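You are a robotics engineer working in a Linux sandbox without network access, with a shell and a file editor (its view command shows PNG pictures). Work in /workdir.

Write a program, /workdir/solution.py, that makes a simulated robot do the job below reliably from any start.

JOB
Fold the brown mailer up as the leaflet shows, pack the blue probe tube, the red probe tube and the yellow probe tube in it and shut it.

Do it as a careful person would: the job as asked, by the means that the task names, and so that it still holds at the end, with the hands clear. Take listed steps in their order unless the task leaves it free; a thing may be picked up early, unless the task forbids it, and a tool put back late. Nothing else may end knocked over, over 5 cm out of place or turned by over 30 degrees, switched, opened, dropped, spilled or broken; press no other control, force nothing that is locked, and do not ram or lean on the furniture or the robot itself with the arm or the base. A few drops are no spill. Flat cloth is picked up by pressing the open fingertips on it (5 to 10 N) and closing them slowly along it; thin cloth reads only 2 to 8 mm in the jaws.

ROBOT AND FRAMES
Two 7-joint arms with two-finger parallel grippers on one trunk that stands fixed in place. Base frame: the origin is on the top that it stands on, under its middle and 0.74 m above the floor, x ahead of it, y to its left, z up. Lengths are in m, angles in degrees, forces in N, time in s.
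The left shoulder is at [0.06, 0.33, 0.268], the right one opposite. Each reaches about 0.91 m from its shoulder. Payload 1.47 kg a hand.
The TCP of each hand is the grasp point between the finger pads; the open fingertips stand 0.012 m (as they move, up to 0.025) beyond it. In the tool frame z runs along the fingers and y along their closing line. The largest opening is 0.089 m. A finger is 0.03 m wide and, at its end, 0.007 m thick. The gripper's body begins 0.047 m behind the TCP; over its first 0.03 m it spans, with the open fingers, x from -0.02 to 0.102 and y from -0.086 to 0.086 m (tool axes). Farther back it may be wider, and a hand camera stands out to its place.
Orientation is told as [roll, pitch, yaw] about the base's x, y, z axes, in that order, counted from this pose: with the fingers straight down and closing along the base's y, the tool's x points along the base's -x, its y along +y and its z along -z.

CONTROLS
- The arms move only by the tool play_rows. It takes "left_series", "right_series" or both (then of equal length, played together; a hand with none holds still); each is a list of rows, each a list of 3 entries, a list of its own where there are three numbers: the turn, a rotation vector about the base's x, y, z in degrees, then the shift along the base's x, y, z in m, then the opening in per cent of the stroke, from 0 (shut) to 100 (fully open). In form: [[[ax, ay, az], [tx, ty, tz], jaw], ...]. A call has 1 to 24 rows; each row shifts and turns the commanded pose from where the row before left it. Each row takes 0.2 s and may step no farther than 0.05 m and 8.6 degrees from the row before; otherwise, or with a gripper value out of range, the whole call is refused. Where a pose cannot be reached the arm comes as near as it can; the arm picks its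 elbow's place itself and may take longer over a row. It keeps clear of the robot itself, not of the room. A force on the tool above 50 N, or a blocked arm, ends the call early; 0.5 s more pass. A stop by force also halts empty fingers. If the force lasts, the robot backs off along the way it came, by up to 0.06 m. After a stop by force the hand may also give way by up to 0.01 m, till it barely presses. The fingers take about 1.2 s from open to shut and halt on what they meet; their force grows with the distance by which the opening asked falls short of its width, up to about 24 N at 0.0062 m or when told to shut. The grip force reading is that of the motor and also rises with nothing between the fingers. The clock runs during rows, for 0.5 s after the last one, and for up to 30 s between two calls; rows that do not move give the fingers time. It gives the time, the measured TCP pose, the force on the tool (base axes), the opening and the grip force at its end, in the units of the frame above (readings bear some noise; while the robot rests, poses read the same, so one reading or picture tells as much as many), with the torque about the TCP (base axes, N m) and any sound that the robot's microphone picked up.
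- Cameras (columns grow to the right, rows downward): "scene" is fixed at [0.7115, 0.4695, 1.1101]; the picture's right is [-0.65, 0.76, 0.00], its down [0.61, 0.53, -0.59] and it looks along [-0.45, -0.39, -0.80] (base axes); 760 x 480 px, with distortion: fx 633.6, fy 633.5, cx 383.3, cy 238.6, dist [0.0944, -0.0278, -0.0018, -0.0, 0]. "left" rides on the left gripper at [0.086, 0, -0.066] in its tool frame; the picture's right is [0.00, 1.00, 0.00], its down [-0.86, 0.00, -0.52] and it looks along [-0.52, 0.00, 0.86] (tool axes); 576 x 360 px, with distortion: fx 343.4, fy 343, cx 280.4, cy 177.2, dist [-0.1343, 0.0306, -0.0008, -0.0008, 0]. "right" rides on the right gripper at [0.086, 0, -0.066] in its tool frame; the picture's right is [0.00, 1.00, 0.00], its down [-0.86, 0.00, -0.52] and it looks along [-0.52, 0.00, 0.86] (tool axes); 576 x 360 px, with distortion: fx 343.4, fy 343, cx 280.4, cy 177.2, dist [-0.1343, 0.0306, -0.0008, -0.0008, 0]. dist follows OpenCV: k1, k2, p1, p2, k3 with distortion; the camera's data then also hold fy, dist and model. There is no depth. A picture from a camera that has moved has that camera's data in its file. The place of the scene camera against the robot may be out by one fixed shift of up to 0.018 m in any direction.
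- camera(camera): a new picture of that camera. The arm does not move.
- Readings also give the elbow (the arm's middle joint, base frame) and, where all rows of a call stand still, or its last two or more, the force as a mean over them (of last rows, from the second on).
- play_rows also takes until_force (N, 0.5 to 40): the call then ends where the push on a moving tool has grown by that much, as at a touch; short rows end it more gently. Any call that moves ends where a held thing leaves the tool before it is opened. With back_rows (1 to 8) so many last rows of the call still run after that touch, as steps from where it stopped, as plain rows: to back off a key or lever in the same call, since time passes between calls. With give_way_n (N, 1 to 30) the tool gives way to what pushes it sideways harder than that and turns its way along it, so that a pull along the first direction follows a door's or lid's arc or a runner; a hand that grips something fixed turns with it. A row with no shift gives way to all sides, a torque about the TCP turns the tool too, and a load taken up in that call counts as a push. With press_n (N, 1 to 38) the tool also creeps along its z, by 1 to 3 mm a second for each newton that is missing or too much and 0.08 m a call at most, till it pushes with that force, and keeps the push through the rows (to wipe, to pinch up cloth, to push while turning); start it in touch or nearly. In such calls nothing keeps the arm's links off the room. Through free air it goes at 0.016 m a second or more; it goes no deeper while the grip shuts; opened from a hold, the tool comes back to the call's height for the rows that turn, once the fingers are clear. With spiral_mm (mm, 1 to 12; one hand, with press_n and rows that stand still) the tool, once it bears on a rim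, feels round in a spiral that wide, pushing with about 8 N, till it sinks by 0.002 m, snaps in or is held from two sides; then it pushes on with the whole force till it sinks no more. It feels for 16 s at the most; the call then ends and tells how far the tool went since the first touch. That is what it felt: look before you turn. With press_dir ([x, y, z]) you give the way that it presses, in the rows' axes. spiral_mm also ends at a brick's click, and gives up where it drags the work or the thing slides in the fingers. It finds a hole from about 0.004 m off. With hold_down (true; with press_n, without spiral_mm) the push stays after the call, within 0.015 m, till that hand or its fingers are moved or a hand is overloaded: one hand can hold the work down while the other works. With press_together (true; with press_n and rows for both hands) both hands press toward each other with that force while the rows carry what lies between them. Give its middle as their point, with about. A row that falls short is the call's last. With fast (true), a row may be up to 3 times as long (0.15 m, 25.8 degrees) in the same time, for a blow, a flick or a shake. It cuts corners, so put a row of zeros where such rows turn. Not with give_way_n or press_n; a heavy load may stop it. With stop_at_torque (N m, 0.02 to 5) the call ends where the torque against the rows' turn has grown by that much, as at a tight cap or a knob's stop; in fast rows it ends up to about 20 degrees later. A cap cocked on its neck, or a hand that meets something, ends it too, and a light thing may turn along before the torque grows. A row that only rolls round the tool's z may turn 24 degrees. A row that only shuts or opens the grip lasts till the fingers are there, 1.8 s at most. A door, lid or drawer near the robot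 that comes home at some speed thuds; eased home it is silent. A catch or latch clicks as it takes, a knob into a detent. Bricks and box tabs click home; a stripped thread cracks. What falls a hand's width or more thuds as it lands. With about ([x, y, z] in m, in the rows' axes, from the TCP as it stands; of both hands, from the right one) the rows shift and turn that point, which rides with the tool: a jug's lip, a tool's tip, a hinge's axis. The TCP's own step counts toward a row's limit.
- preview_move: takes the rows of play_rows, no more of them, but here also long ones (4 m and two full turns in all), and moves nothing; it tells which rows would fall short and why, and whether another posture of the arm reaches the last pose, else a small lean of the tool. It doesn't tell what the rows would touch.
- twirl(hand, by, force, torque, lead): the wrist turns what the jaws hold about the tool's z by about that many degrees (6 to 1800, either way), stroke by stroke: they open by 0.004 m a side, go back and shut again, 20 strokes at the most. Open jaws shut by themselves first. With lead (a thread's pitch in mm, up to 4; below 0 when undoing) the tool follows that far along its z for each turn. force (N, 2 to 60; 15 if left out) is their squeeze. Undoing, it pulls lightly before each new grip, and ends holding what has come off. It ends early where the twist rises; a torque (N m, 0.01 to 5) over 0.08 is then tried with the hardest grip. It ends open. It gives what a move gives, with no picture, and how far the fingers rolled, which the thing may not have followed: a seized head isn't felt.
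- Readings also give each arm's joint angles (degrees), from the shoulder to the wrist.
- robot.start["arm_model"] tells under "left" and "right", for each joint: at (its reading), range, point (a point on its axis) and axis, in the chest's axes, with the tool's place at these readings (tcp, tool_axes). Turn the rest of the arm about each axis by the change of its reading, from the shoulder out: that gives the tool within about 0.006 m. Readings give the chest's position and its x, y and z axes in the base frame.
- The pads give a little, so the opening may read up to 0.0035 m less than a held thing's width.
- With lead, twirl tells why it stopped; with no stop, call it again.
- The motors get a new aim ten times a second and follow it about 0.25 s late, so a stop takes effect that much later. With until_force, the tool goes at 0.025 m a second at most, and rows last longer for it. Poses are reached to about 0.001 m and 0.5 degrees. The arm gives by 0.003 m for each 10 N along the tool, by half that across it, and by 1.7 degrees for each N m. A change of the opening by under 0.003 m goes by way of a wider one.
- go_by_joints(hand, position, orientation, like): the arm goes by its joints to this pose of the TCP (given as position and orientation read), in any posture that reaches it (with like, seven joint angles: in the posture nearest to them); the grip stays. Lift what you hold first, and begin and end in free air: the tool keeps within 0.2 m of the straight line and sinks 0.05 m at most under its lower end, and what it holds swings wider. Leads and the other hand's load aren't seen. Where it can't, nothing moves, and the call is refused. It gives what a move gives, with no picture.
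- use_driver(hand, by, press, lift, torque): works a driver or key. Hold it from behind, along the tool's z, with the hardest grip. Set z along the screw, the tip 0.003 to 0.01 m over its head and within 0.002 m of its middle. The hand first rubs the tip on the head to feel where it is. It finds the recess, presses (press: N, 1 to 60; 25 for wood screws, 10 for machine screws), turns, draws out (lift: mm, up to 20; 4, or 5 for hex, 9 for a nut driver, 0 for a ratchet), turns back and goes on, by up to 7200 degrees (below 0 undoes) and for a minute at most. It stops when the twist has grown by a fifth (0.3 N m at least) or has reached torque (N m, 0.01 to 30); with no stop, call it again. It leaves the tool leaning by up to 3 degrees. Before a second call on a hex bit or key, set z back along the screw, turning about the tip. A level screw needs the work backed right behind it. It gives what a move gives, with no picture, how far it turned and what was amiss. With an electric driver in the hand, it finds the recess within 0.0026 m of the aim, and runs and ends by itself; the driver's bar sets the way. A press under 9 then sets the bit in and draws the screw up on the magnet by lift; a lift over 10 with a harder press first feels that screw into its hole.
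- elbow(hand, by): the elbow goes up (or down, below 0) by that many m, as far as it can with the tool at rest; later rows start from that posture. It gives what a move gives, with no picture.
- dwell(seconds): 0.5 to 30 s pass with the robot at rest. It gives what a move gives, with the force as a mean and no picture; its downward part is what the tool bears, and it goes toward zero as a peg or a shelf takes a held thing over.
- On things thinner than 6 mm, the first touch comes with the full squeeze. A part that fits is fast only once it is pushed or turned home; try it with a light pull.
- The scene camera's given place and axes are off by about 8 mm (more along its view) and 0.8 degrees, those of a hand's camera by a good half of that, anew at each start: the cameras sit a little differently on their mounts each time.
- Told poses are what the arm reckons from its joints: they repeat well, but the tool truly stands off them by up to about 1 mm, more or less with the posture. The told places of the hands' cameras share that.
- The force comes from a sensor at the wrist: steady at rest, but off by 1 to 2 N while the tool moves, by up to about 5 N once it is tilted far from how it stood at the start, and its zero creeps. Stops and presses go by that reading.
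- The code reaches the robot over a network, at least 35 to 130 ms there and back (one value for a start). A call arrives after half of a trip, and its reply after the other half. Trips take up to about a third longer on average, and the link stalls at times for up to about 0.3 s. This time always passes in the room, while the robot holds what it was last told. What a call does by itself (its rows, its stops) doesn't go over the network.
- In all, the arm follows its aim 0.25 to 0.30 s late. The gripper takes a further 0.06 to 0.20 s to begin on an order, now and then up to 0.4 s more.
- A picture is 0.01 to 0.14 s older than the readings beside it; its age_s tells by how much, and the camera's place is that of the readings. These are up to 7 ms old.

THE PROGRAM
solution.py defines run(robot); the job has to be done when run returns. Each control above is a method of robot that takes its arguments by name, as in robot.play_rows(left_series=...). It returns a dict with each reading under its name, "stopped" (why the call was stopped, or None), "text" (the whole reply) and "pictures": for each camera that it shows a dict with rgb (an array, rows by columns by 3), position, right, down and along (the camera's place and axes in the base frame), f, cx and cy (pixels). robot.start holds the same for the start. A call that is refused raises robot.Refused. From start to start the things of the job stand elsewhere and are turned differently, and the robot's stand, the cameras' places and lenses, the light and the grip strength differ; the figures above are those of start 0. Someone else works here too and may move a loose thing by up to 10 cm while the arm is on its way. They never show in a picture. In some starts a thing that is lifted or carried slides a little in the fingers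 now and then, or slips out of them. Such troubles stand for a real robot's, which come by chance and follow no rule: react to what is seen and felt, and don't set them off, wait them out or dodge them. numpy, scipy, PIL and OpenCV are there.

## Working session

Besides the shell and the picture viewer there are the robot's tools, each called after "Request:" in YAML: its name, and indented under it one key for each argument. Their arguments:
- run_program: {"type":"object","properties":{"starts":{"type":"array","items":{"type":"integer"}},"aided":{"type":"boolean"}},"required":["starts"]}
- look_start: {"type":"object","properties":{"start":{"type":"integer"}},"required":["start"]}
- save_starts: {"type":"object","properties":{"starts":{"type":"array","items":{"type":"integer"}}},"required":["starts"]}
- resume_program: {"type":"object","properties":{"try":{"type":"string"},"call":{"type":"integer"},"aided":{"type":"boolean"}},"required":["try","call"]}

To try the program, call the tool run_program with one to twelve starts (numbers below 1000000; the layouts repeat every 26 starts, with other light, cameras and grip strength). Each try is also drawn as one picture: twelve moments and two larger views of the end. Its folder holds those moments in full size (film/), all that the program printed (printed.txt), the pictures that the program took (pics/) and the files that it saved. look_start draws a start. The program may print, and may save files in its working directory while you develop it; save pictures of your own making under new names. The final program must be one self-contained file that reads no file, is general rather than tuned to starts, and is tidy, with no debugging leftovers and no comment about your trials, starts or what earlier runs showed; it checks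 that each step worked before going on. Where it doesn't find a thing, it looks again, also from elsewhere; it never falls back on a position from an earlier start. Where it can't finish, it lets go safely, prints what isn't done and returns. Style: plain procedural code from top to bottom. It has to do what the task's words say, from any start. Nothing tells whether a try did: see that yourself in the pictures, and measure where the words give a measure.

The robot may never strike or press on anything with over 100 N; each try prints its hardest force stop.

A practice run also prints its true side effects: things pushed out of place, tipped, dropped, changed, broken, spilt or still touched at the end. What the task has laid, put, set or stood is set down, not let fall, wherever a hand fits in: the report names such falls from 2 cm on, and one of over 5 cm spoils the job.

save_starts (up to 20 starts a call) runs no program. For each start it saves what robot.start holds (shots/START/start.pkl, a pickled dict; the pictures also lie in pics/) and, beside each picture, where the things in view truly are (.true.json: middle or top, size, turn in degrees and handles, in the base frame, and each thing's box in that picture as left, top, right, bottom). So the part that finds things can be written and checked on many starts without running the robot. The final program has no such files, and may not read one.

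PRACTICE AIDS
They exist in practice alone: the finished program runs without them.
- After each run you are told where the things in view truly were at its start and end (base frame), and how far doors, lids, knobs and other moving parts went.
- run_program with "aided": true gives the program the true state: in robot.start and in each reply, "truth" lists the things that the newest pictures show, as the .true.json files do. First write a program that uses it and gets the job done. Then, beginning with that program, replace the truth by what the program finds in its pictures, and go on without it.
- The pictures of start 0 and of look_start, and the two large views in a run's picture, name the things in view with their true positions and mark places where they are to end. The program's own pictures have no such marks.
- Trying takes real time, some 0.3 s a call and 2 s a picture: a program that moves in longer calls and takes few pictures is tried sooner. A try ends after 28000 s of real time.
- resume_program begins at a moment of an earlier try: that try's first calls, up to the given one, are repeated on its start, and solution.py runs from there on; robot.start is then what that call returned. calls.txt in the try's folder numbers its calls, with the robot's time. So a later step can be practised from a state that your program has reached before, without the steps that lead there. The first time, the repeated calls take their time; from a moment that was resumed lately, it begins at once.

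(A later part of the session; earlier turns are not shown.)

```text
truly, at the end (base frame, m): brown mailer middle [0.287, 0.049, 0.002], turned 90.0 degrees; brown mailer left wall top middle [0.287, -0.067, 0.061], turned to 86.8 degrees (shut 90.0, open 0.0); brown mailer left front ear middle [0.316, -0.067, 0.03], turned to 89.4 degrees (shut 90.0, open 0.0); brown mailer left outer wall middle [0.287, -0.071, 0.031], turned to 89.5 degrees (shut 90.0, open 0.0); brown mailer left lid wing middle [0.286, -0.058, 0.037], turned to 92.5 degrees (shut 90.0, open 0.0); brown mailer left inner wall middle [0.287, -0.064, 0.032], turned to 92.4 degrees (shut 90.0, open 0.0); brown mailer right wall top middle [0.287, 0.165, 0.06], turned to 93.3 degrees (shut 90.0, open 0.0); brown mailer lid middle [0.287, 0.049, 0.058], turned to 91.2 degrees (shut 90.0, open 0.0); brown mailer front wall middle [0.336, 0.049, 0.031], turned to 89.0 degrees (shut 90.0, open 0.0); brown mailer tuck flap middle [0.333, 0.049, 0.03], turned to 88.4 degrees (shut 90.0, open 0.0); brown mailer right outer wall middle [0.287, 0.168, 0.031], turned to 89.5 degrees (shut 90.0, open 0.0); brown mailer right inner wall middle [0.287, 0.161, 0.031], turned to 86.0 degrees (shut 90.0, open 0.0); brown mailer back wall middle [0.239, 0.049, 0.031], turned to 91.3 degrees (shut 90.0, open 0.0)
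truly, parts that move: brown mailer front wall turns from 90 (shut) to 0 (open) degrees: 0 at the start, 0 to 139.6 on the way, 89 at the end; brown mailer left front ear turns from 90 (shut) to 0 (open) degrees: -0 at the start, -10 to 138.9 on the way, 89.4 at the end; brown mailer left inner wall turns from 90 (shut) to 0 (open) degrees: 0 at the start, 0 to 109.9 on the way, 92.4 at the end; brown mailer right front ear turns from 90 (shut) to 0 (open) degrees: -0 at the start, -10 to 158.5 on the way, 89.4 at the end; brown mailer left outer wall turns from 90 (shut) to 0 (open) degrees: -0 at the start, -0 to 90.4 on the way, 89.5 at the end; brown mailer left wall top turns from 90 (shut) to 0 (open) degrees: -0 at the start, -0 to 88.3 on the way, 86.8 at the end; brown mailer back wall turns from 90 (shut) to 0 (open) degrees: -0 at the start, -0.5 to 142 on the way, 91.3 at the end; brown mailer left back ear turns from 90 (shut) to 0 (open) degrees: 0 at the start, -12.6 to 149.5 on the way, 89.4 at the end
While packing the tubes: the tube slipped out of the right hand.
done

start 62: the program ran to its end; ended at 648 s after 313 calls; force stops 0; side effects: none; picture: runs/055_start62/film.png
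truly, at the start (base frame, m): brown mailer middle [0.279, 0.094, 0.002], turned 88.0 degrees; blue probe tube middle [0.107, -0.112, 0.009], turned 170.0 degrees; red probe tube middle [0.091, -0.179, 0.009], turned 173.0 degrees; yellow probe tube middle [0.199, -0.264, 0.009], turned -179.0 degrees; brown mailer front wall middle [0.358, 0.091, 0.002], turned to -0.0 degrees (shut 90.0, open 0.0); brown mailer left front ear middle [0.352, -0.046, 0.002], turned to -0.0 degrees (shut 90.0, open 0.0); brown mailer left inner wall middle [0.272, -0.12, 0.002], turned to 0.0 degrees (shut 90.0, open 0.0); brown mailer right front ear middle [0.361, 0.229, 0.002], turned to -0.0 degrees (shut 90.0, open 0.0); brown mailer left wall top middle [0.273, -0.088, 0.002], turned to 0.0 degrees (shut 90.0, open 0.0); brown mailer left outer wall middle [0.274, -0.055, 0.002], turned to -0.0 degrees (shut 90.0, open 0.0); brown mailer back wall middle [0.201, 0.097, 0.002], turned to -0.0 degrees (shut 90.0, open 0.0); brown mailer right outer wall middle [0.284, 0.243, 0.002], turned to -0.0 degrees (shut 90.0, open 0.0); brown mailer right wall top middle [0.285, 0.276, 0.002], turned to 0.0 degrees (shut 90.0, open 0.0); brown mailer left back ear middle [0.198, -0.041, 0.002], turned to 0.0 degrees (shut 90.0, open 0.0); brown mailer right inner wall middle [0.286, 0.308, 0.002], turned to 0.0 degrees (shut 90.0, open 0.0); brown mailer lid middle [0.124, 0.099, 0.002], turned to -0.0 degrees (shut 90.0, open 0.0)
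truly, at the end (base frame, m): brown mailer middle [0.287, 0.049, 0.002], turned 91.0 degrees; brown mailer left wall top middle [0.289, -0.067, 0.061], turned to 86.5 degrees (shut 90.0, open 0.0); brown mailer left front ear middle [0.317, -0.067, 0.03], turned to 89.4 degrees (shut 90.0, open 0.0); brown mailer left outer wall middle [0.289, -0.071, 0.031], turned to 89.5 degrees (shut 90.0, open 0.0); brown mailer left lid wing middle [0.287, -0.058, 0.037], turned to 91.9 degrees (shut 90.0, open 0.0); brown mailer left inner wall middle [0.289, -0.063, 0.032], turned to 92.8 degrees (shut 90.0, open 0.0); brown mailer lid middle [0.287, 0.049, 0.058], turned to 91.3 degrees (shut 90.0, open 0.0); brown mailer right wall top middle [0.286, 0.165, 0.06], turned to 93.8 degrees (shut 90.0, open 0.0); brown mailer front wall middle [0.337, 0.05, 0.031], turned to 88.8 degrees (shut 90.0, open 0.0); brown mailer tuck flap middle [0.334, 0.049, 0.03], turned to 88.3 degrees (shut 90.0, open 0.0); brown mailer right outer wall middle [0.286, 0.168, 0.031], turned to 89.6 degrees (shut 90.0, open 0.0); brown mailer right inner wall middle [0.286, 0.161, 0.031], turned to 85.5 degrees (shut 90.0, open 0.0); brown mailer back wall middle [0.239, 0.048, 0.031], turned to 91.3 degrees (shut 90.0, open 0.0)
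truly, parts that move: brown mailer front wall turns from 90 (shut) to 0 (open) degrees: -0 at the start, -0 to 139.8 on the way, 88.8 at the end; brown mailer left front ear turns from 90 (shut) to 0 (open) degrees: -0 at the start, -10.4 to 140.8 on the way, 89.4 at the end; brown mailer left inner wall turns from 90 (shut) to 0 (open) degrees: 0 at the start, 0 to 110.5 on the way, 92.8 at the end; brown mailer right front ear turns from 90 (shut) to 0 (open) degrees: -0 at the start, -10.4 to 163.5 on the way, 89.6 at the end; brown mailer left wall top turns from 90 (shut) to 0 (open) degrees: 0 at the start, 0 to 88.3 on the way, 86.5 at the end; brown mailer left outer wall turns from 90 (shut) to 0 (open) degrees: -0 at the start, -0 to 90.4 on the way, 89.5 at the end; brown mailer back wall turns from 90 (shut) to 0 (open) degrees: -0 at the start, -0.2 to 142 on the way, 91.3 at the end; brown mailer right outer wall turns from 90 (shut) to 0 (open) degrees: -0 at the start, -0.3 to 90.4 on the way, 89.6 at the end
done

start 64: the program ran to its end; ended at 668 s after 321 calls; force stops 0; side effects: none; picture: runs/055_start64/film.png
truly, at the start (base frame, m): brown mailer middle [0.222, 0.214, 0.002], turned 99.0 degrees; blue probe tube middle [0.205, -0.058, 0.009], turned -177.0 degrees; brown mailer inside top [0.218, 0.213, 0.003], turned 99.0 degrees; red probe tube middle [0.057, -0.114, 0.009], turned 175.0 degrees; yellow probe tube middle [0.083, -0.177, 0.009], turned 178.0 degrees; brown mailer left front ear middle [0.321, 0.091, 0.002], turned to -0.0 degrees (shut 90.0, open 0.0); brown mailer front wall middle [0.3, 0.226, 0.002], turned to 0.0 degrees (shut 90.0, open 0.0); brown mailer left inner wall middle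 [0.257, 0.003, 0.002], turned to 0.0 degrees (shut 90.0, open 0.0); brown mailer left wall top middle [0.252, 0.034, 0.002], turned to -0.0 degrees (shut 90.0, open 0.0); brown mailer right front ear middle [0.276, 0.361, 0.002], turned to -0.0 degrees (shut 90.0, open 0.0); brown mailer left outer wall middle [0.246, 0.067, 0.002], turned to -0.0 degrees (shut 90.0, open 0.0); brown mailer right outer wall middle [0.198, 0.361, 0.002], turned to -0.0 degrees (shut 90.0, open 0.0); brown mailer right wall top middle [0.193, 0.393, 0.002], turned to -0.0 degrees (shut 90.0, open 0.0); brown mailer back wall middle [0.145, 0.201, 0.002], turned to -0.0 degrees (shut 90.0, open 0.0); brown mailer left back ear middle [0.169, 0.066, 0.002], turned to 0.0 degrees (shut 90.0, open 0.0); brown mailer right inner wall middle [0.188, 0.425, 0.002], turned to 0.0 degrees (shut 90.0, open 0.0)
truly, at the end (base frame, m): brown mailer middle [0.284, 0.058, 0.002], turned 93.0 degrees; brown mailer left wall top middle [0.289, -0.058, 0.061], turned to 86.6 degrees (shut 90.0, open 0.0); brown mailer left front ear middle [0.317, -0.057, 0.03], turned to 89.4 degrees (shut 90.0, open 0.0); brown mailer left outer wall middle [0.289, -0.061, 0.031], turned to 89.5 degrees (shut 90.0, open 0.0); brown mailer left lid wing middle [0.287, -0.05, 0.037], turned to 90.5 degrees (shut 90.0, open 0.0); brown mailer left inner wall middle [0.289, -0.054, 0.032], turned to 92.7 degrees (shut 90.0, open 0.0); brown mailer right wall top middle [0.279, 0.174, 0.06], turned to 94.4 degrees (shut 90.0, open 0.0); brown mailer lid middle [0.284, 0.058, 0.058], turned to 91.5 degrees (shut 90.0, open 0.0); brown mailer front wall middle [0.333, 0.06, 0.031], turned to 89.0 degrees (shut 90.0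, open 0.0); brown mailer tuck flap middle [0.33, 0.06, 0.03], turned to 88.1 degrees (shut 90.0, open 0.0); brown mailer right outer wall middle [0.279, 0.178, 0.031], turned to 89.6 degrees (shut 90.0, open 0.0); brown mailer right inner wall middle [0.279, 0.17, 0.031], turned to 84.9 degrees (shut 90.0, open 0.0); brown mailer back wall middle [0.236, 0.056, 0.031], turned to 91.3 degrees (shut 90.0, open 0.0)
truly, parts that move: brown mailer left front ear turns from 90 (shut) to 0 (open) degrees: -0 at the start, -10.2 to 142 on the way, 89.4 at the end; brown mailer front wall turns from 90 (shut) to 0 (open) degrees: 0 at the start, 0 to 139.7 on the way, 89 at the end; brown mailer left inner wall turns from 90 (shut) to 0 (open) degrees: 0 at the start, 0 to 110.3 on the way, 92.7 at the end; brown mailer left wall top turns from 90 (shut) to 0 (open) degrees: -0 at the start, -0 to 88.5 on the way, 86.6 at the end; brown mailer right front ear turns from 90 (shut) to 0 (open) degrees: -0 at the start, -10.2 to 164.4 on the way, 89.4 at the end; brown mailer left outer wall turns from 90 (shut) to 0 (open) degrees: -0 at the start, -0 to 90.5 on the way, 89.5 at the end; brown mailer right outer wall turns from 90 (shut) to 0 (open) degrees: -0 at the start, -0.2 to 90.4 on the way, 89.6 at the end; brown mailer right wall top turns from 90 (shut) to 0 (open) degrees: -0 at the start, -0 to 94.9 on the way, 94.4 at the end
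done

start 65: the program ran to its end; ended at 353 s after 179 calls; force stops 0; side effects: mailer front is still touched; mailer lid is still touched; mailer flap is still touched; picture: runs/055_start65/film.png
truly, at the start (base frame, m): brown mailer middle [0.213, 0.135, 0.002], turned 61.0 degrees; blue probe tube middle [0.176, -0.109, 0.009], turned -178.0 degrees; brown mailer inside top [0.209, 0.137, 0.003], turned 61.0 degrees; red probe tube middle [0.184, -0.163, 0.009], turned -177.0 degrees; yellow probe tube middle [0.188, -0.251, 0.009], turned 178.0 degrees; brown mailer right front ear middle [0.347, 0.217, 0.002], turned to -0.0 degrees (shut 90.0, open 0.0); brown mailer front wall middle [0.281, 0.097, 0.002], turned to 0.0 degrees (shut 90.0, open 0.0); brown mailer right outer wall middle [0.285, 0.265, 0.002], turned to -0.0 degrees (shut 90.0, open 0.0); brown mailer right wall top middle [0.301, 0.294, 0.002], turned to -0.0 degrees (shut 90.0, open 0.0); brown mailer right inner wall middle [0.317, 0.322, 0.002], turned to 0.0 degrees (shut 90.0, open 0.0); brown mailer left front ear middle [0.213, -0.023, 0.002], turned to -0.0 degrees (shut 90.0, open 0.0); brown mailer right back ear middle [0.212, 0.292, 0.002], turned to 0.0 degrees (shut 90.0, open 0.0); brown mailer back wall middle [0.144, 0.173, 0.002], turned to -0.0 degrees (shut 90.0, open 0.0); brown mailer left outer wall middle [0.14, 0.005, 0.002], turned to -0.0 degrees (shut 90.0, open 0.0); brown mailer left wall top middle [0.124, -0.024, 0.002], turned to -0.0 degrees (shut 90.0, open 0.0); brown mailer left inner wall middle [0.109, -0.052, 0.002], turned to 0.0 degrees (shut 90.0, open 0.0)
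truly, at the end (base frame, m): brown mailer middle [0.172, 0.265, 0.002], turned -113.0 degrees; blue probe tube middle [0.177, -0.111, 0.009], turned -179.0 degrees; red probe tube middle [0.184, -0.163, 0.009], turned -177.0 degrees; yellow probe tube middle [0.188, -0.251, 0.009], turned 178.0 degrees; brown mailer lid middle [0.181, 0.261, 0.089], turned to 52.7 degrees (shut 90.0, open 0.0); brown mailer tuck flap middle [0.131, 0.283, 0.137], turned to -16.7 degrees (shut 90.0, open 0.0); brown mailer front wall middle [0.128, 0.284, 0.031], turned to 91.3 degrees (shut 90.0, open 0.0); brown mailer back wall middle [0.217, 0.246, 0.031], turned to 91.3 degrees (shut 90.0, open 0.0); brown mailer left lid wing middle [0.232, 0.38, 0.088], turned to 0.1 degrees (shut 90.0, open 0.0); brown mailer right wall top middle [0.126, 0.158, 0.061], turned to 85.8 degrees (shut 90.0, open 0.0); brown mailer right lid wing middle [0.131, 0.142, 0.091], turned to -6.7 degrees (shut 90.0, open 0.0); brown mailer right outer wall middle [0.125, 0.155, 0.031], turned to 89.5 degrees (shut 90.0, open 0.0); brown mailer left front ear middle [0.182, 0.41, 0.03], turned to -0.6 degrees (shut 90.0, open 0.0); brown mailer left back ear middle [0.271, 0.372, 0.03], turned to -0.4 degrees (shut 90.0, open 0.0); brown mailer left outer wall middle [0.231, 0.402, 0.002], turned to 0.2 degrees (shut 90.0, open 0.0); brown mailer left wall top middle [0.244, 0.432, 0.002], turned to 0.0 degrees (shut 90.0, open 0.0)
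truly, parts that move: brown mailer right front ear turns from 90 (shut) to 0 (open) degrees: -0 at the start, -9.8 to 157.7 on the way, 89.4 at the end; brown mailer front wall turns from 90 (shut) to 0 (open) degrees: 0 at the start, 0 to 139.5 on the way, 91.3 at the end; brown mailer right outer wall turns from 90 (shut) to 0 (open) degrees: -0 at the start, -0.2 to 90.4 on the way, 89.5 at the end; brown mailer right wall top turns from 90 (shut) to 0 (open) degrees: -0 at the start, -0 to 85.8 on the way, 85.8 at the end; brown mailer right inner wall turns from 90 (shut) to 0 (open) degrees: 0 at the start, 0 to 109.9 on the way, 94.4 at the end; brown mailer left front ear turns from 90 (shut) to 0 (open) degrees: -0 at the start, -9.8 to -0 on the way, -0.6 at the end; brown mailer right back ear turns from 90 (shut) to 0 (open) degrees: 0 at the start, -12.9 to 150.6 on the way, 89.4 at the end; brown mailer back wall turns from 90 (shut) to 0 (open) degrees: -0 at the start, -0 to 142.2 on the way, 91.3 at the end
While folding the second side: the right hand did not touch down at the expected height.
While folding the second side: the right hand did not touch down at the expected height.
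While folding the second side: the right hand could not reach its goal.
While letting go: the right hand could not reach its goal
While folding the second side: the right hand could not reach its goal.
While letting go: the right hand could not reach its goal
While folding the second side: the right hand could not reach its goal.
While letting go: the right hand could not reach its goal
NOT DONE folding the second side

start 66: the program ran to its end; ended at 666 s after 319 calls; force stops 0; side effects: none; picture: runs/055_start66/film.png
truly, at the start (base frame, m): brown mailer middle [0.23, 0.164, 0.002], turned 65.0 degrees; blue probe tube middle [0.227, -0.124, 0.009], turned -180.0 degrees; brown mailer inside top [0.227, 0.165, 0.003], turned 65.0 degrees; red probe tube middle [0.211, -0.166, 0.009], turned -180.0 degrees; yellow probe tube middle [0.135, -0.216, 0.009], turned 176.0 degrees; brown mailer right front ear middle [0.357, 0.256, 0.002], turned to -0.0 degrees (shut 90.0, open 0.0); brown mailer front wall middle [0.301, 0.131, 0.002], turned to 0.0 degrees (shut 90.0, open 0.0); brown mailer right outer wall middle [0.292, 0.299, 0.002], turned to -0.0 degrees (shut 90.0, open 0.0); brown mailer right wall top middle [0.306, 0.329, 0.002], turned to -0.0 degrees (shut 90.0, open 0.0); brown mailer right inner wall middle [0.319, 0.358, 0.002], turned to 0.0 degrees (shut 90.0, open 0.0); brown mailer right back ear middle [0.217, 0.32, 0.002], turned to 0.0 degrees (shut 90.0, open 0.0); brown mailer left front ear middle [0.243, 0.007, 0.002], turned to -0.0 degrees (shut 90.0, open 0.0); brown mailer back wall middle [0.159, 0.196, 0.002], turned to -0.0 degrees (shut 90.0, open 0.0); brown mailer left outer wall middle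 [0.168, 0.028, 0.002], turned to -0.0 degrees (shut 90.0, open 0.0); brown mailer right lid wing middle [0.143, 0.346, 0.002], turned to 0.0 degrees (shut 90.0, open 0.0); brown mailer left wall top middle [0.155, -0.002, 0.002], turned to -0.0 degrees (shut 90.0, open 0.0)
truly, at the end (base frame, m): brown mailer middle [0.287, 0.048, 0.002], turned 90.0 degrees; brown mailer left wall top middle [0.288, -0.068, 0.061], turned to 88.2 degrees (shut 90.0, open 0.0); brown mailer left front ear middle [0.316, -0.068, 0.03], turned to 89.4 degrees (shut 90.0, open 0.0); brown mailer left outer wall middle [0.288, -0.071, 0.031], turned to 89.5 degrees (shut 90.0, open 0.0); brown mailer left lid wing middle [0.286, -0.059, 0.037], turned to 91.5 degrees (shut 90.0, open 0.0); brown mailer left inner wall middle [0.287, -0.064, 0.032], turned to 91.1 degrees (shut 90.0, open 0.0); brown mailer right wall top middle [0.286, 0.164, 0.06], turned to 93.5 degrees (shut 90.0, open 0.0); brown mailer lid middle [0.286, 0.048, 0.058], turned to 91.2 degrees (shut 90.0, open 0.0); brown mailer front wall middle [0.336, 0.049, 0.031], turned to 88.7 degrees (shut 90.0, open 0.0); brown mailer tuck flap middle [0.333, 0.049, 0.03], turned to 88.3 degrees (shut 90.0, open 0.0); brown mailer right outer wall middle [0.286, 0.168, 0.031], turned to 89.5 degrees (shut 90.0, open 0.0); brown mailer right inner wall middle [0.286, 0.161, 0.031], turned to 85.8 degrees (shut 90.0, open 0.0); brown mailer back wall middle [0.238, 0.048, 0.031], turned to 91.3 degrees (shut 90.0, open 0.0)
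truly, parts that move: brown mailer right front ear turns from 90 (shut) to 0 (open) degrees: -0 at the start, -12.7 to 159.7 on the way, 89.5 at the end; brown mailer front wall turns from 90 (shut) to 0 (open) degrees: 0 at the start, 0 to 140.9 on the way, 88.7 at the end; brown mailer right outer wall turns from 90 (shut) to 0 (open) degrees: -0 at the start, -0.2 to 90.4 on the way, 89.5 at the end; brown mailer right wall top turns from 90 (shut) to 0 (open) degrees: -0 at the start, -0.1 to 94.4 on the way, 93.5 at the end; brown mailer right inner wall turns from 90 (shut) to 0 (open) degrees: 0 at the start, 0 to 109.9 on the way, 85.8 at the end; brown mailer right back ear turns from 90 (shut) to 0 (open) degrees: 0 at the start, -13 to 152.8 on the way, 89.4 at the end; brown mailer left front ear turns from 90 (shut) to 0 (open) degrees: -0 at the start, -12.7 to 141.5 on the way, 89.4 at the end; brown mailer back wall turns from 90 (shut) to 0 (open) degrees: -0 at the start, -0.1 to 142.2 on the way, 91.3 at the end
done

start 68: the program ran to its end; ended at 746 s after 357 calls; force stops 0; side effects: none; picture: runs/055_start68/film.png
truly, at the start (base frame, m): brown mailer middle [0.232, 0.162, 0.002], turned 85.0 degrees; blue probe tube middle [0.173, -0.105, 0.009], turned 174.0 degrees; brown mailer inside top [0.228, 0.162, 0.003], turned 85.0 degrees; red probe tube middle [0.125, -0.156, 0.009], turned 180.0 degrees; yellow probe tube middle [0.136, -0.213, 0.009], turned 168.0 degrees; brown mailer front wall middle [0.31, 0.155, 0.002], turned to 0.0 degrees (shut 90.0, open 0.0); brown mailer right front ear middle [0.321, 0.292, 0.002], turned to -0.0 degrees (shut 90.0, open 0.0); brown mailer left front ear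 middle [0.297, 0.019, 0.002], turned to -0.0 degrees (shut 90.0, open 0.0); brown mailer right outer wall middle [0.245, 0.311, 0.002], turned to -0.0 degrees (shut 90.0, open 0.0); brown mailer left inner wall middle [0.214, -0.051, 0.002], turned to 0.0 degrees (shut 90.0, open 0.0); brown mailer left outer wall middle [0.219, 0.014, 0.002], turned to -0.0 degrees (shut 90.0, open 0.0); brown mailer right wall top middle [0.248, 0.343, 0.002], turned to -0.0 degrees (shut 90.0, open 0.0); brown mailer left wall top middle [0.217, -0.019, 0.002], turned to -0.0 degrees (shut 90.0, open 0.0); brown mailer back wall middle [0.154, 0.169, 0.002], turned to -0.0 degrees (shut 90.0, open 0.0); brown mailer right inner wall middle [0.251, 0.375, 0.002], turned to 0.0 degrees (shut 90.0, open 0.0); brown mailer right back ear middle [0.167, 0.305, 0.002], turned to 0.0 degrees (shut 90.0, open 0.0)
truly, at the end (base frame, m): brown mailer middle [0.287, 0.048, 0.002], turned 90.0 degrees; brown mailer left wall top middle [0.287, -0.068, 0.061], turned to 87.7 degrees (shut 90.0, open 0.0); brown mailer left front ear middle [0.316, -0.068, 0.03], turned to 89.4 degrees (shut 90.0, open 0.0); brown mailer left outer wall middle [0.287, -0.072, 0.031], turned to 89.5 degrees (shut 90.0, open 0.0); brown mailer left lid wing middle [0.286, -0.059, 0.037], turned to 92.4 degrees (shut 90.0, open 0.0); brown mailer left inner wall middle [0.287, -0.064, 0.032], turned to 91.6 degrees (shut 90.0, open 0.0); brown mailer right wall top middle [0.287, 0.164, 0.06], turned to 93.2 degrees (shut 90.0, open 0.0); brown mailer lid middle [0.287, 0.048, 0.058], turned to 91.2 degrees (shut 90.0, open 0.0); brown mailer front wall middle [0.337, 0.048, 0.031], turned to 89.0 degrees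 (shut 90.0, open 0.0); brown mailer tuck flap middle [0.334, 0.048, 0.03], turned to 88.3 degrees (shut 90.0, open 0.0); brown mailer right outer wall middle [0.287, 0.167, 0.031], turned to 89.5 degrees (shut 90.0, open 0.0); brown mailer right inner wall middle [0.287, 0.16, 0.031], turned to 86.1 degrees (shut 90.0, open 0.0); brown mailer back wall middle [0.239, 0.048, 0.031], turned to 91.3 degrees (shut 90.0, open 0.0)
truly, parts that move: brown mailer front wall turns from 90 (shut) to 0 (open) degrees: 0 at the start, 0 to 139.7 on the way, 89 at the end; brown mailer right front ear turns from 90 (shut) to 0 (open) degrees: -0 at the start, -10.2 to 159.5 on the way, 89.6 at the end; brown mailer left front ear turns from 90 (shut) to 0 (open) degrees: -0 at the start, -10.2 to 141 on the way, 89.4 at the end; brown mailer right outer wall turns from 90 (shut) to 0 (open) degrees: -0 at the start, -0.2 to 90.4 on the way, 89.5 at the end; brown mailer left inner wall turns from 90 (shut) to 0 (open) degrees: 0 at the start, 0 to 109.7 on the way, 91.6 at the end; brown mailer left outer wall turns from 90 (shut) to 0 (open) degrees: -0 at the start, -0 to 90.5 on the way, 89.5 at the end; brown mailer right wall top turns from 90 (shut) to 0 (open) degrees: -0 at the start, -0.1 to 94.3 on the way, 93.2 at the end; brown mailer left wall top turns from 90 (shut) to 0 (open) degrees: -0 at the start, -0 to 88.7 on the way, 87.7 at the end
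While folding the front wall: the front wall does not stay up.
done

start 69: the program ran to its end; ended at 773 s after 376 calls; force stops 1, the hardest at 50 N; side effects: none; picture: runs/055_start69/film.png
truly, at the start (base frame, m): brown mailer middle [0.192, 0.214, 0.002], turned 78.0 degrees; blue probe tube middle [0.037, -0.095, 0.009], turned 177.0 degrees; brown mailer inside top [0.188, 0.215, 0.003], turned 78.0 degrees; red probe tube middle [0.095, -0.153, 0.009], turned 177.0 degrees; yellow probe tube middle [0.133, -0.226, 0.009], turned 171.0 degrees; brown mailer right front ear middle [0.296, 0.331, 0.002], turned to -0.0 degrees (shut 90.0, open 0.0); brown mailer front wall middle [0.268, 0.197, 0.002], turned to 0.0 degrees (shut 90.0, open 0.0); brown mailer left front ear middle [0.238, 0.063, 0.002], turned to -0.0 degrees (shut 90.0, open 0.0); brown mailer right inner wall middle [0.238, 0.423, 0.002], turned to 0.0 degrees (shut 90.0, open 0.0); brown mailer left wall top middle [0.153, 0.036, 0.002], turned to -0.0 degrees (shut 90.0, open 0.0); brown mailer left inner wall middle [0.146, 0.005, 0.002], turned to 0.0 degrees (shut 90.0, open 0.0); brown mailer left outer wall middle [0.16, 0.068, 0.002], turned to -0.0 degrees (shut 90.0, open 0.0); brown mailer back wall middle [0.115, 0.231, 0.002], turned to -0.0 degrees (shut 90.0, open 0.0)
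truly, at the end (base frame, m): brown mailer middle [0.236, 0.048, 0.002], turned 90.0 degrees; brown mailer left wall top middle [0.237, -0.068, 0.061], turned to 86.5 degrees (shut 90.0, open 0.0); brown mailer left front ear middle [0.265, -0.068, 0.03], turned to 89.4 degrees (shut 90.0, open 0.0); brown mailer left outer wall middle [0.237, -0.072, 0.031], turned to 89.5 degrees (shut 90.0, open 0.0); brown mailer left inner wall middle [0.236, -0.065, 0.032], turned to 92.8 degrees (shut 90.0, open 0.0); brown mailer left lid wing middle [0.235, -0.059, 0.037], turned to 91.8 degrees (shut 90.0, open 0.0); brown mailer front wall middle [0.286, 0.048, 0.031], turned to 89.0 degrees (shut 90.0, open 0.0); brown mailer tuck flap middle [0.283, 0.048, 0.03], turned to 88.3 degrees (shut 90.0, open 0.0); brown mailer lid middle [0.236, 0.048, 0.058], turned to 91.2 degrees (shut 90.0, open 0.0); brown mailer right wall top middle [0.236, 0.164, 0.06], turned to 93.2 degrees (shut 90.0, open 0.0); brown mailer right outer wall middle [0.236, 0.167, 0.031], turned to 89.5 degrees (shut 90.0, open 0.0); brown mailer right inner wall middle [0.236, 0.16, 0.031], turned to 86.1 degrees (shut 90.0, open 0.0); brown mailer back wall middle [0.188, 0.048, 0.031], turned to 91.3 degrees (shut 90.0, open 0.0)
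truly, parts that move: brown mailer right front ear turns from 90 (shut) to 0 (open) degrees: -0 at the start, -9.9 to 160.2 on the way, 89.4 at the end; brown mailer front wall turns from 90 (shut) to 0 (open) degrees: 0 at the start, 0 to 139.6 on the way, 89 at the end; brown mailer left front ear turns from 90 (shut) to 0 (open) degrees: -0 at the start, -9.9 to 141.7 on the way, 89.4 at the end; brown mailer right inner wall turns from 90 (shut) to 0 (open) degrees: 0 at the start, 0 to 111.8 on the way, 86.1 at the end; brown mailer left wall top turns from 90 (shut) to 0 (open) degrees: -0 at the start, -0 to 87.6 on the way, 86.5 at the end; brown mailer left inner wall turns from 90 (shut) to 0 (open) degrees: 0 at the start, -0.1 to 110.2 on the way, 92.8 at the end; brown mailer left outer wall turns from 90 (shut) to 0 (open) degrees: -0 at the start, -0 to 90.5 on the way, 89.5 at the end; brown mailer back wall turns from 90 (shut) to 0 (open) degrees: -0 at the start, -0.1 to 142.4 on the way, 91.3 at the end
While folding the first side: the left hand stopped in row 2 (right hand): the force on the tool passed its limit at 50 N (the readings are from after the stop); the commanded pose is now the measured one.
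done
```

```bash
cd /workdir; ls; wc -l src/*.py; ls runs | tail -20
```

```text
__pycache__
b.sh
dev
last.sh
mk.sh
pics
runs
shots
solution.py
src
start0
v
x.sh
y.sh
  211 src/a_motion.py
  110 src/b_model.py
  397 src/c_vision.py
  602 src/d_steps.py
  102 src/z_log.py
  116 src/z_truth.py
 1538 total
052_start26
052_start28
052_start33
052_start37
052_start41
052_start45
053_start37
054_start37
055_start53
055_start55
055_start56
055_start58
055_start60
055_start61
055_start62
055_start64
055_start65
055_start66
055_start68
055_start69
```

```bash
cd /workdir; cat src/a_motion.py src/b_model.py
```

```text
"""Fold the brown mailer up, pack the three probe tubes in it and shut it.

The right hand turns the mailer on the bench, holds it down and packs the tubes; the left hand
looks and folds. Lengths are in mm and angles in degrees. A hand's pose is (TCP, tool axes,
opening). The mailer's own axes are u (toward its front wall), v (along its length) and z (up).
"""
import re

import cv2
import numpy as np
from scipy.spatial.transform import Rotation

UP = np.array([0.0, 0.0, 1.0])
FINGERS_DOWN = np.diag([-1.0, 1.0, -1.0])
STROKE = 88.8
CAMERA_IN_TOOL = np.array([86.0, 0.0, -66.0])
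ARM_BASE = {"left": np.array([60.0, 330.0]), "right": np.array([60.0, -330.0])}
# Where each hand waits, and the elbow-up posture that it takes there.
REST = {"left": ((510, 220, 330), (14, -3, 0, 104, 0, 79, 14)),
        "right": ((420, -220, 250), (17, -19, 0, 132, 0, 66, 17))}
# The middle of the range of directions into which each wrist can turn its camera.
WRIST_MIDDLE = {"left": -30.0, "right": 70.0}

state = {}  # the robot, its last reply, and what has been seen of the bench, mailer and tubes


class Trouble(Exception):
    """A step did not go as planned."""


# ---------------------------------------------------------------- geometry

def cs(angle):
    return np.cos(np.radians(angle)), np.sin(np.radians(angle))


def wrap(angle, period=360.0):
    return (angle + period / 2) % period - period / 2


def unit(vector):
    return np.asarray(vector, float) / np.linalg.norm(vector)


def spin(axis, angle):
    return Rotation.from_rotvec(unit(axis) * angle, degrees=True).as_matrix()


def lean(azimuth, tilt):
    """The direction that leans from upright by tilt toward azimuth."""
    (ca, sa), (ct, st) = cs(azimuth), cs(tilt)
    return np.array([ca * st, sa * st, ct])


def tool_axes(back, camera):
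    """Tool axes with the wrist toward back and the hand's camera toward camera."""
    z = -unit(back)
    x = unit(camera - z * np.dot(camera, z))
    return np.stack([x, np.cross(z, x), z], 1)


def fingertips(point, axes, opening=0.0, x=0.0):
    """The pose that puts the fingers' ends (x along their width) at point."""
    beyond = np.sqrt(55.0 ** 2 - (opening / 2 - 9) ** 2) - 30
    return point - axes @ (x, 0, beyond), axes, opening


def moved(pose, shift=(0, 0, 0), back=0.0, opening=None):
    """A pose shifted, drawn back along its fingers, or with another opening."""
    return pose[0] + shift - pose[1][:, 2] * back, pose[1], pose[2] if opening is None else opening


def box_frame(place=None):
    x, y, yaw = state["place"] if place is None else place
    c, s = cs(yaw)
    return np.array([x, y, 0.0]), np.array([[s, c, 0], [-c, s, 0], [0, 0, 1.0]])


def at(u, v, z):
    origin, axes = box_frame()
    return origin + axes @ (u, v, z)


def along_box(u, v, z):
    return box_frame()[1] @ (u, v, z)


def tool(back, camera):
    """tool_axes, for directions given in the mailer's axes."""
    return tool_axes(along_box(*back), along_box(*camera))


# ---------------------------------------------------------------- moving the arms

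def pose_of(hand):
    reply = state["reply"]
    turn = Rotation.from_euler("xyz", reply[hand + "_orientation"], degrees=True).as_matrix()
    return np.array(reply[hand + "_position"]) * 1000, turn @ FINGERS_DOWN, state[hand + " opening"]


def opening_of(hand):
    return state["reply"][hand + "_opening"] * 1000


def call(control, **arguments):
    robot = state["robot"]
    try:
        reply = getattr(robot, control)(**arguments)
    except robot.Refused as refusal:
        raise Trouble(f"{control} was refused: {refusal}")
    state["reply"] = reply
    state["clicks"] += "click" in reply["text"]
    return reply


def in_steps(start, way, step, turn):
    """The poses of way, with as many between them as keep each row short."""
    poses = []
    for goal in way:
        twist = Rotation.from_matrix(goal[1] @ start[1].T).as_rotvec()
        count = max(np.linalg.norm(goal[0] - start[0]) / step, np.degrees(np.linalg.norm(twist)) / turn, 1)
        for k in np.linspace(0, 1, int(np.ceil(count)) + 1)[1:]:
            poses.append((start[0] + k * (goal[0] - start[0]),
                          Rotation.from_rotvec(k * twist).as_matrix() @ start[1], goal[2]))
        start = goal
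    return poses


def move(hand, way, step=30.0, turn=8.4, **options):
    """Lead a hand through the poses of way. Returns True if until_force ended it at a touch."""
    while way:
        start = pose_of(hand)
        poses = in_steps(start, way, step, turn)
        batch, way = poses[:24], poses[24:]
        rows = [[Rotation.from_matrix(b[1] @ a[1].T).as_rotvec(degrees=True).tolist(),
                 ((b[0] - a[0]) / 1000).tolist(), float(np.clip(100 * b[2] / STROKE, 0, 100))]
                for a, b in zip([start] + batch, batch)]
        reply = call("play_rows", **{hand + "_series": rows}, **options)
        text = reply["text"]
        stop = re.search(r"stopped in row (\d+)[^\n]*", text)
        row = min(int(stop.group(1)), len(batch)) if stop else len(batch)
        state[hand + " opening"] = batch[row - 1][2]
        if stop and "held thing left" in stop.group(0):
            way = batch[row - 1:] + way
        elif stop and "as much as was asked" in stop.group(0):
            return True
        elif reply["stopped"] or "out of reach" in text:
            raise Trouble(f"the {hand} hand " + (stop.group(0) if stop else "could not reach its goal"))
    return False


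def set_opening(hand, opening):
    move(hand, [moved(pose_of(hand), opening=opening)])


def wait(seconds):
    call("dwell", seconds=seconds)


def lift(hand, height):
    pose = pose_of(hand)
    if pose[0][2] < height - 1:
        move(hand, [moved(pose, UP * (height - pose[0][2]))])


def camera_azimuth(hand, axes):
    middle = WRIST_MIDDLE[hand]
    return middle + wrap(np.degrees(np.arctan2(axes[1, 0], axes[0, 0])) - middle)


def travel(hand, goal, height):
    """Go up to height, across with the wrist turning the way that it can, and down to goal."""
    start = pose_of(hand)
    a, b = (moved(p, UP * max(0, height - p[0][2]), opening=goal[2]) for p in (start, goal))
    first, last = camera_azimuth(hand, a[1]), camera_azimuth(hand, b[1])
    way = [moved(a, opening=start[2]), b]
    if abs(last - first) > 100:
        halfway = tool_axes(-a[1][:, 2] - b[1][:, 2], lean((first + last) / 2, 90))
        way.insert(1, ((a[0] + b[0]) / 2, halfway, goal[2]))
        move(hand, way, step=48)
        raise_elbow(hand)
        way = []
    move(hand, way + [goal], step=48)


def raise_elbow(hand):
    call("elbow", hand=hand, by=0.3)


def go_to_rest(hand):
    """Bring a hand to where it waits; there the arm takes its usual posture again."""
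    position, posture = REST[hand]
    goal = (np.array(position, float), tool_axes(UP, lean(0, 90)), state[hand + " opening"])
    if np.linalg.norm(pose_of(hand)[0] - goal[0]) < 3:
        return
    lift(hand, 220)
    call("go_by_joints", hand=hand, position=(goal[0] / 1000).tolist(), orientation=[0, 0, 180], like=list(posture))


def press(hand, force, rows=5, stay=False):
    """Push straight down with force; with stay, keep pushing until the hand is moved again."""
    still = [[[0, 0, 0], [0, 0, 0], 100 * state[hand + " opening"] / STROKE]] * rows
    call("play_rows", **{hand + "_series": still}, press_n=force, press_dir=[0, 0, -1], hold_down=stay)


def touch_down(hand, pose, slack=5.0):
    """Come down to pose from above until the fingers touch, and check the height of the touch."""
    touched = move(hand, [moved(pose, UP * -8)], step=5, until_force=3)
    if not touched or abs(pose_of(hand)[0][2] - pose[0][2]) > slack:
        raise Trouble(f"the {hand} hand did not touch down at the expected height")


# ---------------------------------------------------------------- the mailer's shape

def panel_table():
    """For each panel: the panel that it hangs on, its hinge (point, axis) and its flat outline."""
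    notch = [(107.5 - 10 * np.cos(a), 10 * np.sin(a)) for a in np.linspace(-np.pi / 2, np.pi / 2, 7)]
    table = {
        "floor": (None, None, None, [(-49, -119), (49, -119), (49, 119), (-49, 119)]),
        "front": ("floor", (49, 0), (0, -1), [(49, -116), (107.5, -116), *notch, (107.5, 116), (49, 116)]),
        "back": ("floor", (-49, 0), (0, 1), [(-49, -116), (-108, -116), (-108, 116), (-49, 116)]),
        "lid": ("back", (-108, 0), (0, 1), [(-108, -108.5), (-203, -108.5), (-203, 108.5), (-108, 108.5)]),
        "tuck": ("lid", (-203, 0), (0, 1), [(-203, -104.5), (-236, -104.5), (-250, -98.5), (-256, -84.5),
                                            (-256, 84.5), (-250, 98.5), (-236, 104.5), (-203, 104.5)]),
    }
    ear = [(52, 116), (105, 116), (105, 138), (90, 161.5), (52, 161.5)]
    for side in (1, -1):
        for name, parent, hinge, outline in (
                ("front ear", "front", 116, ear),
                ("back ear", "back", 116, [(-u, v) for u, v in ear]),
                ("outer wall", "floor", 119, [(-51, 119), (51, 119), (51, 178), (-51, 178)]),
                ("wall top", ("outer wall", side), 178, [(-47, 178), (47, 178), (47, 185), (-47, 185)]),
                ("inner wall", ("wall top", side), 185, [(-47, 185), (47, 185), (44, 243.5), (9, 243.5), (9, 246),
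                                                         (-9, 246), (-9, 243.5), (-44, 243.5)]),
                ("wing", "lid", 108.5, [(-110, 108.5), (-114, 120), (-124, 134), (-138, 148), (-153, 159.5),
                                        (-180, 159.5), (-197, 108.5)])):
            table[name, side] = (parent, (0, side * hinge), (side, 0), [(u, side * v) for u, v in outline])
    return table


PANELS = panel_table()
CARD = 3.0
TUBE_LENGTH, TUBE_WIDTH = 204.0, 18.0


def panel_frames(folds):
    """Turn and shift that take each flat panel to its place in the mailer's axes."""
    frames = {"floor": (np.eye(3), np.zeros(3))}
    for name, (parent, point, axis, _) in PANELS.items():
        if parent:
            turn, shift = frames[parent]
            fold, hinge = spin((*axis, 0), folds[name]), np.array([*point, CARD / 2])
            frames[name] = (turn @ fold, shift + turn @ (hinge - fold @ hinge))
    return frames


def rim_samples(outline, spacing):
    """Points along a flat outline, and the outward direction at each."""
    corners = np.array(outline, float)
    following = np.roll(corners, -1, 0)
    sense = np.sign(np.sum(corners[:, 0] * following[:, 1] - corners[:, 1] * following[:, 0]))
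    points, outward = [], []
    for a, b in zip(corners, following):
        count = max(1, round(np.linalg.norm(b - a) / spacing))
        for k in (np.arange(count) + 0.5) / count:
            points.append([*(a + k * (b - a)), CARD / 2])
            outward.append(sense * unit([b[1] - a[1], a[0] - b[0], 0]))
    return np.array(points), np.array(outward)


def rim_points(folds, spacing=15.0):
    frames = panel_frames(folds)
    return np.concatenate([rim_samples(PANELS[name][3], spacing)[0] @ turn.T + shift
                           for name, (turn, shift) in frames.items()])


# ---------------------------------------------------------------- room to turn the mailer

def distance_to_tube(points, tube):
    axis = np.array(cs(tube[2]))
    offset = points[..., :2] - tube[:2]
    along = np.clip(offset @ axis, -TUBE_LENGTH / 2, TUBE_LENGTH / 2)
    return np.linalg.norm(offset - along[..., None] * axis, axis=-1) - TUBE_WIDTH / 2


def clearance(points, spots, yaw):
    """For each spot, the least gap that the mailer leaves there to the tubes, the robot and the shelf."""
    turned = points @ box_frame((0, 0, yaw))[1].T
    low = spots[:, None] + turned[turned[:, 2] < TUBE_WIDTH + 6, :2]
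    high = spots[:, None] + turned[turned[:, 2] > 8, :2]
    gaps = [distance_to_tube(low, tube).min(1) for tube in state["tubes"].values()]
    for centre, radius in ((ARM_BASE["left"], 86), ((0, 0), 52), ((50, 0), 32)):
        gaps.append(np.linalg.norm(high - centre, axis=2).min(1) - radius)
    gaps.append(state["bench left"] + 70 - spots[:, 1] - turned[:, 1].max())
    return np.min(gaps, 0)


def plan_turn(wish, yaw, v, later_folds):
    """The cheapest row of places that ends near wish at yaw, for a hand that holds the front wall at v."""
    start, edge = state["place"], state["bench front"]
    spots = np.array([(x, y) for x in np.arange(edge - 35, 160, -10.0) for y in np.arange(45, 310, 10.0)])
    yaws = np.linspace(start[2], yaw, int(abs(yaw - start[2]) / 7.5) + 2)
    yaws = np.concatenate([[start[2]] * 3, yaws, [yaw] * 3])
    points = rim_points(state["folds"], 24)
    steps = np.sum((spots[:, None] - spots) ** 2, 2) / 40
    cost, came_from = np.sum((spots - start[:2]) ** 2, 1) / 40, []
    for angle in yaws:
        grip = spots + (box_frame((0, 0, angle))[1] @ (49, v, 0))[:2]
        cost = cost + 4 * np.maximum(0, 12 - clearance(points, spots, angle))
        cost += 50 * np.maximum(0, np.linalg.norm(grip - ARM_BASE["right"], axis=1) - 675)
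        came_from.append(np.argmin(cost + steps, 1))
        cost = np.min(cost + steps, 1)
    cost += 3 * np.linalg.norm(spots - wish, axis=1)
    cost += 60 * np.maximum(0, 12 - clearance(np.concatenate([points, rim_points(later_folds)]), spots, yaw))
    cost[np.abs(edge - 110 - spots[:, 0]) > 46] = np.inf
    chain = [np.argmin(cost)]
    for choice in came_from[::-1]:
        chain.append(choice[chain[-1]])
    places = np.column_stack([spots[chain[::-1]], [*yaws, yaw]])
    places[1:-1] = (places[:-2] + 2 * places[1:-1] + places[2:]) / 4
    return [place for place, before in zip(places, [start, *places]) if np.abs(place - before).max() > 0.1]
```

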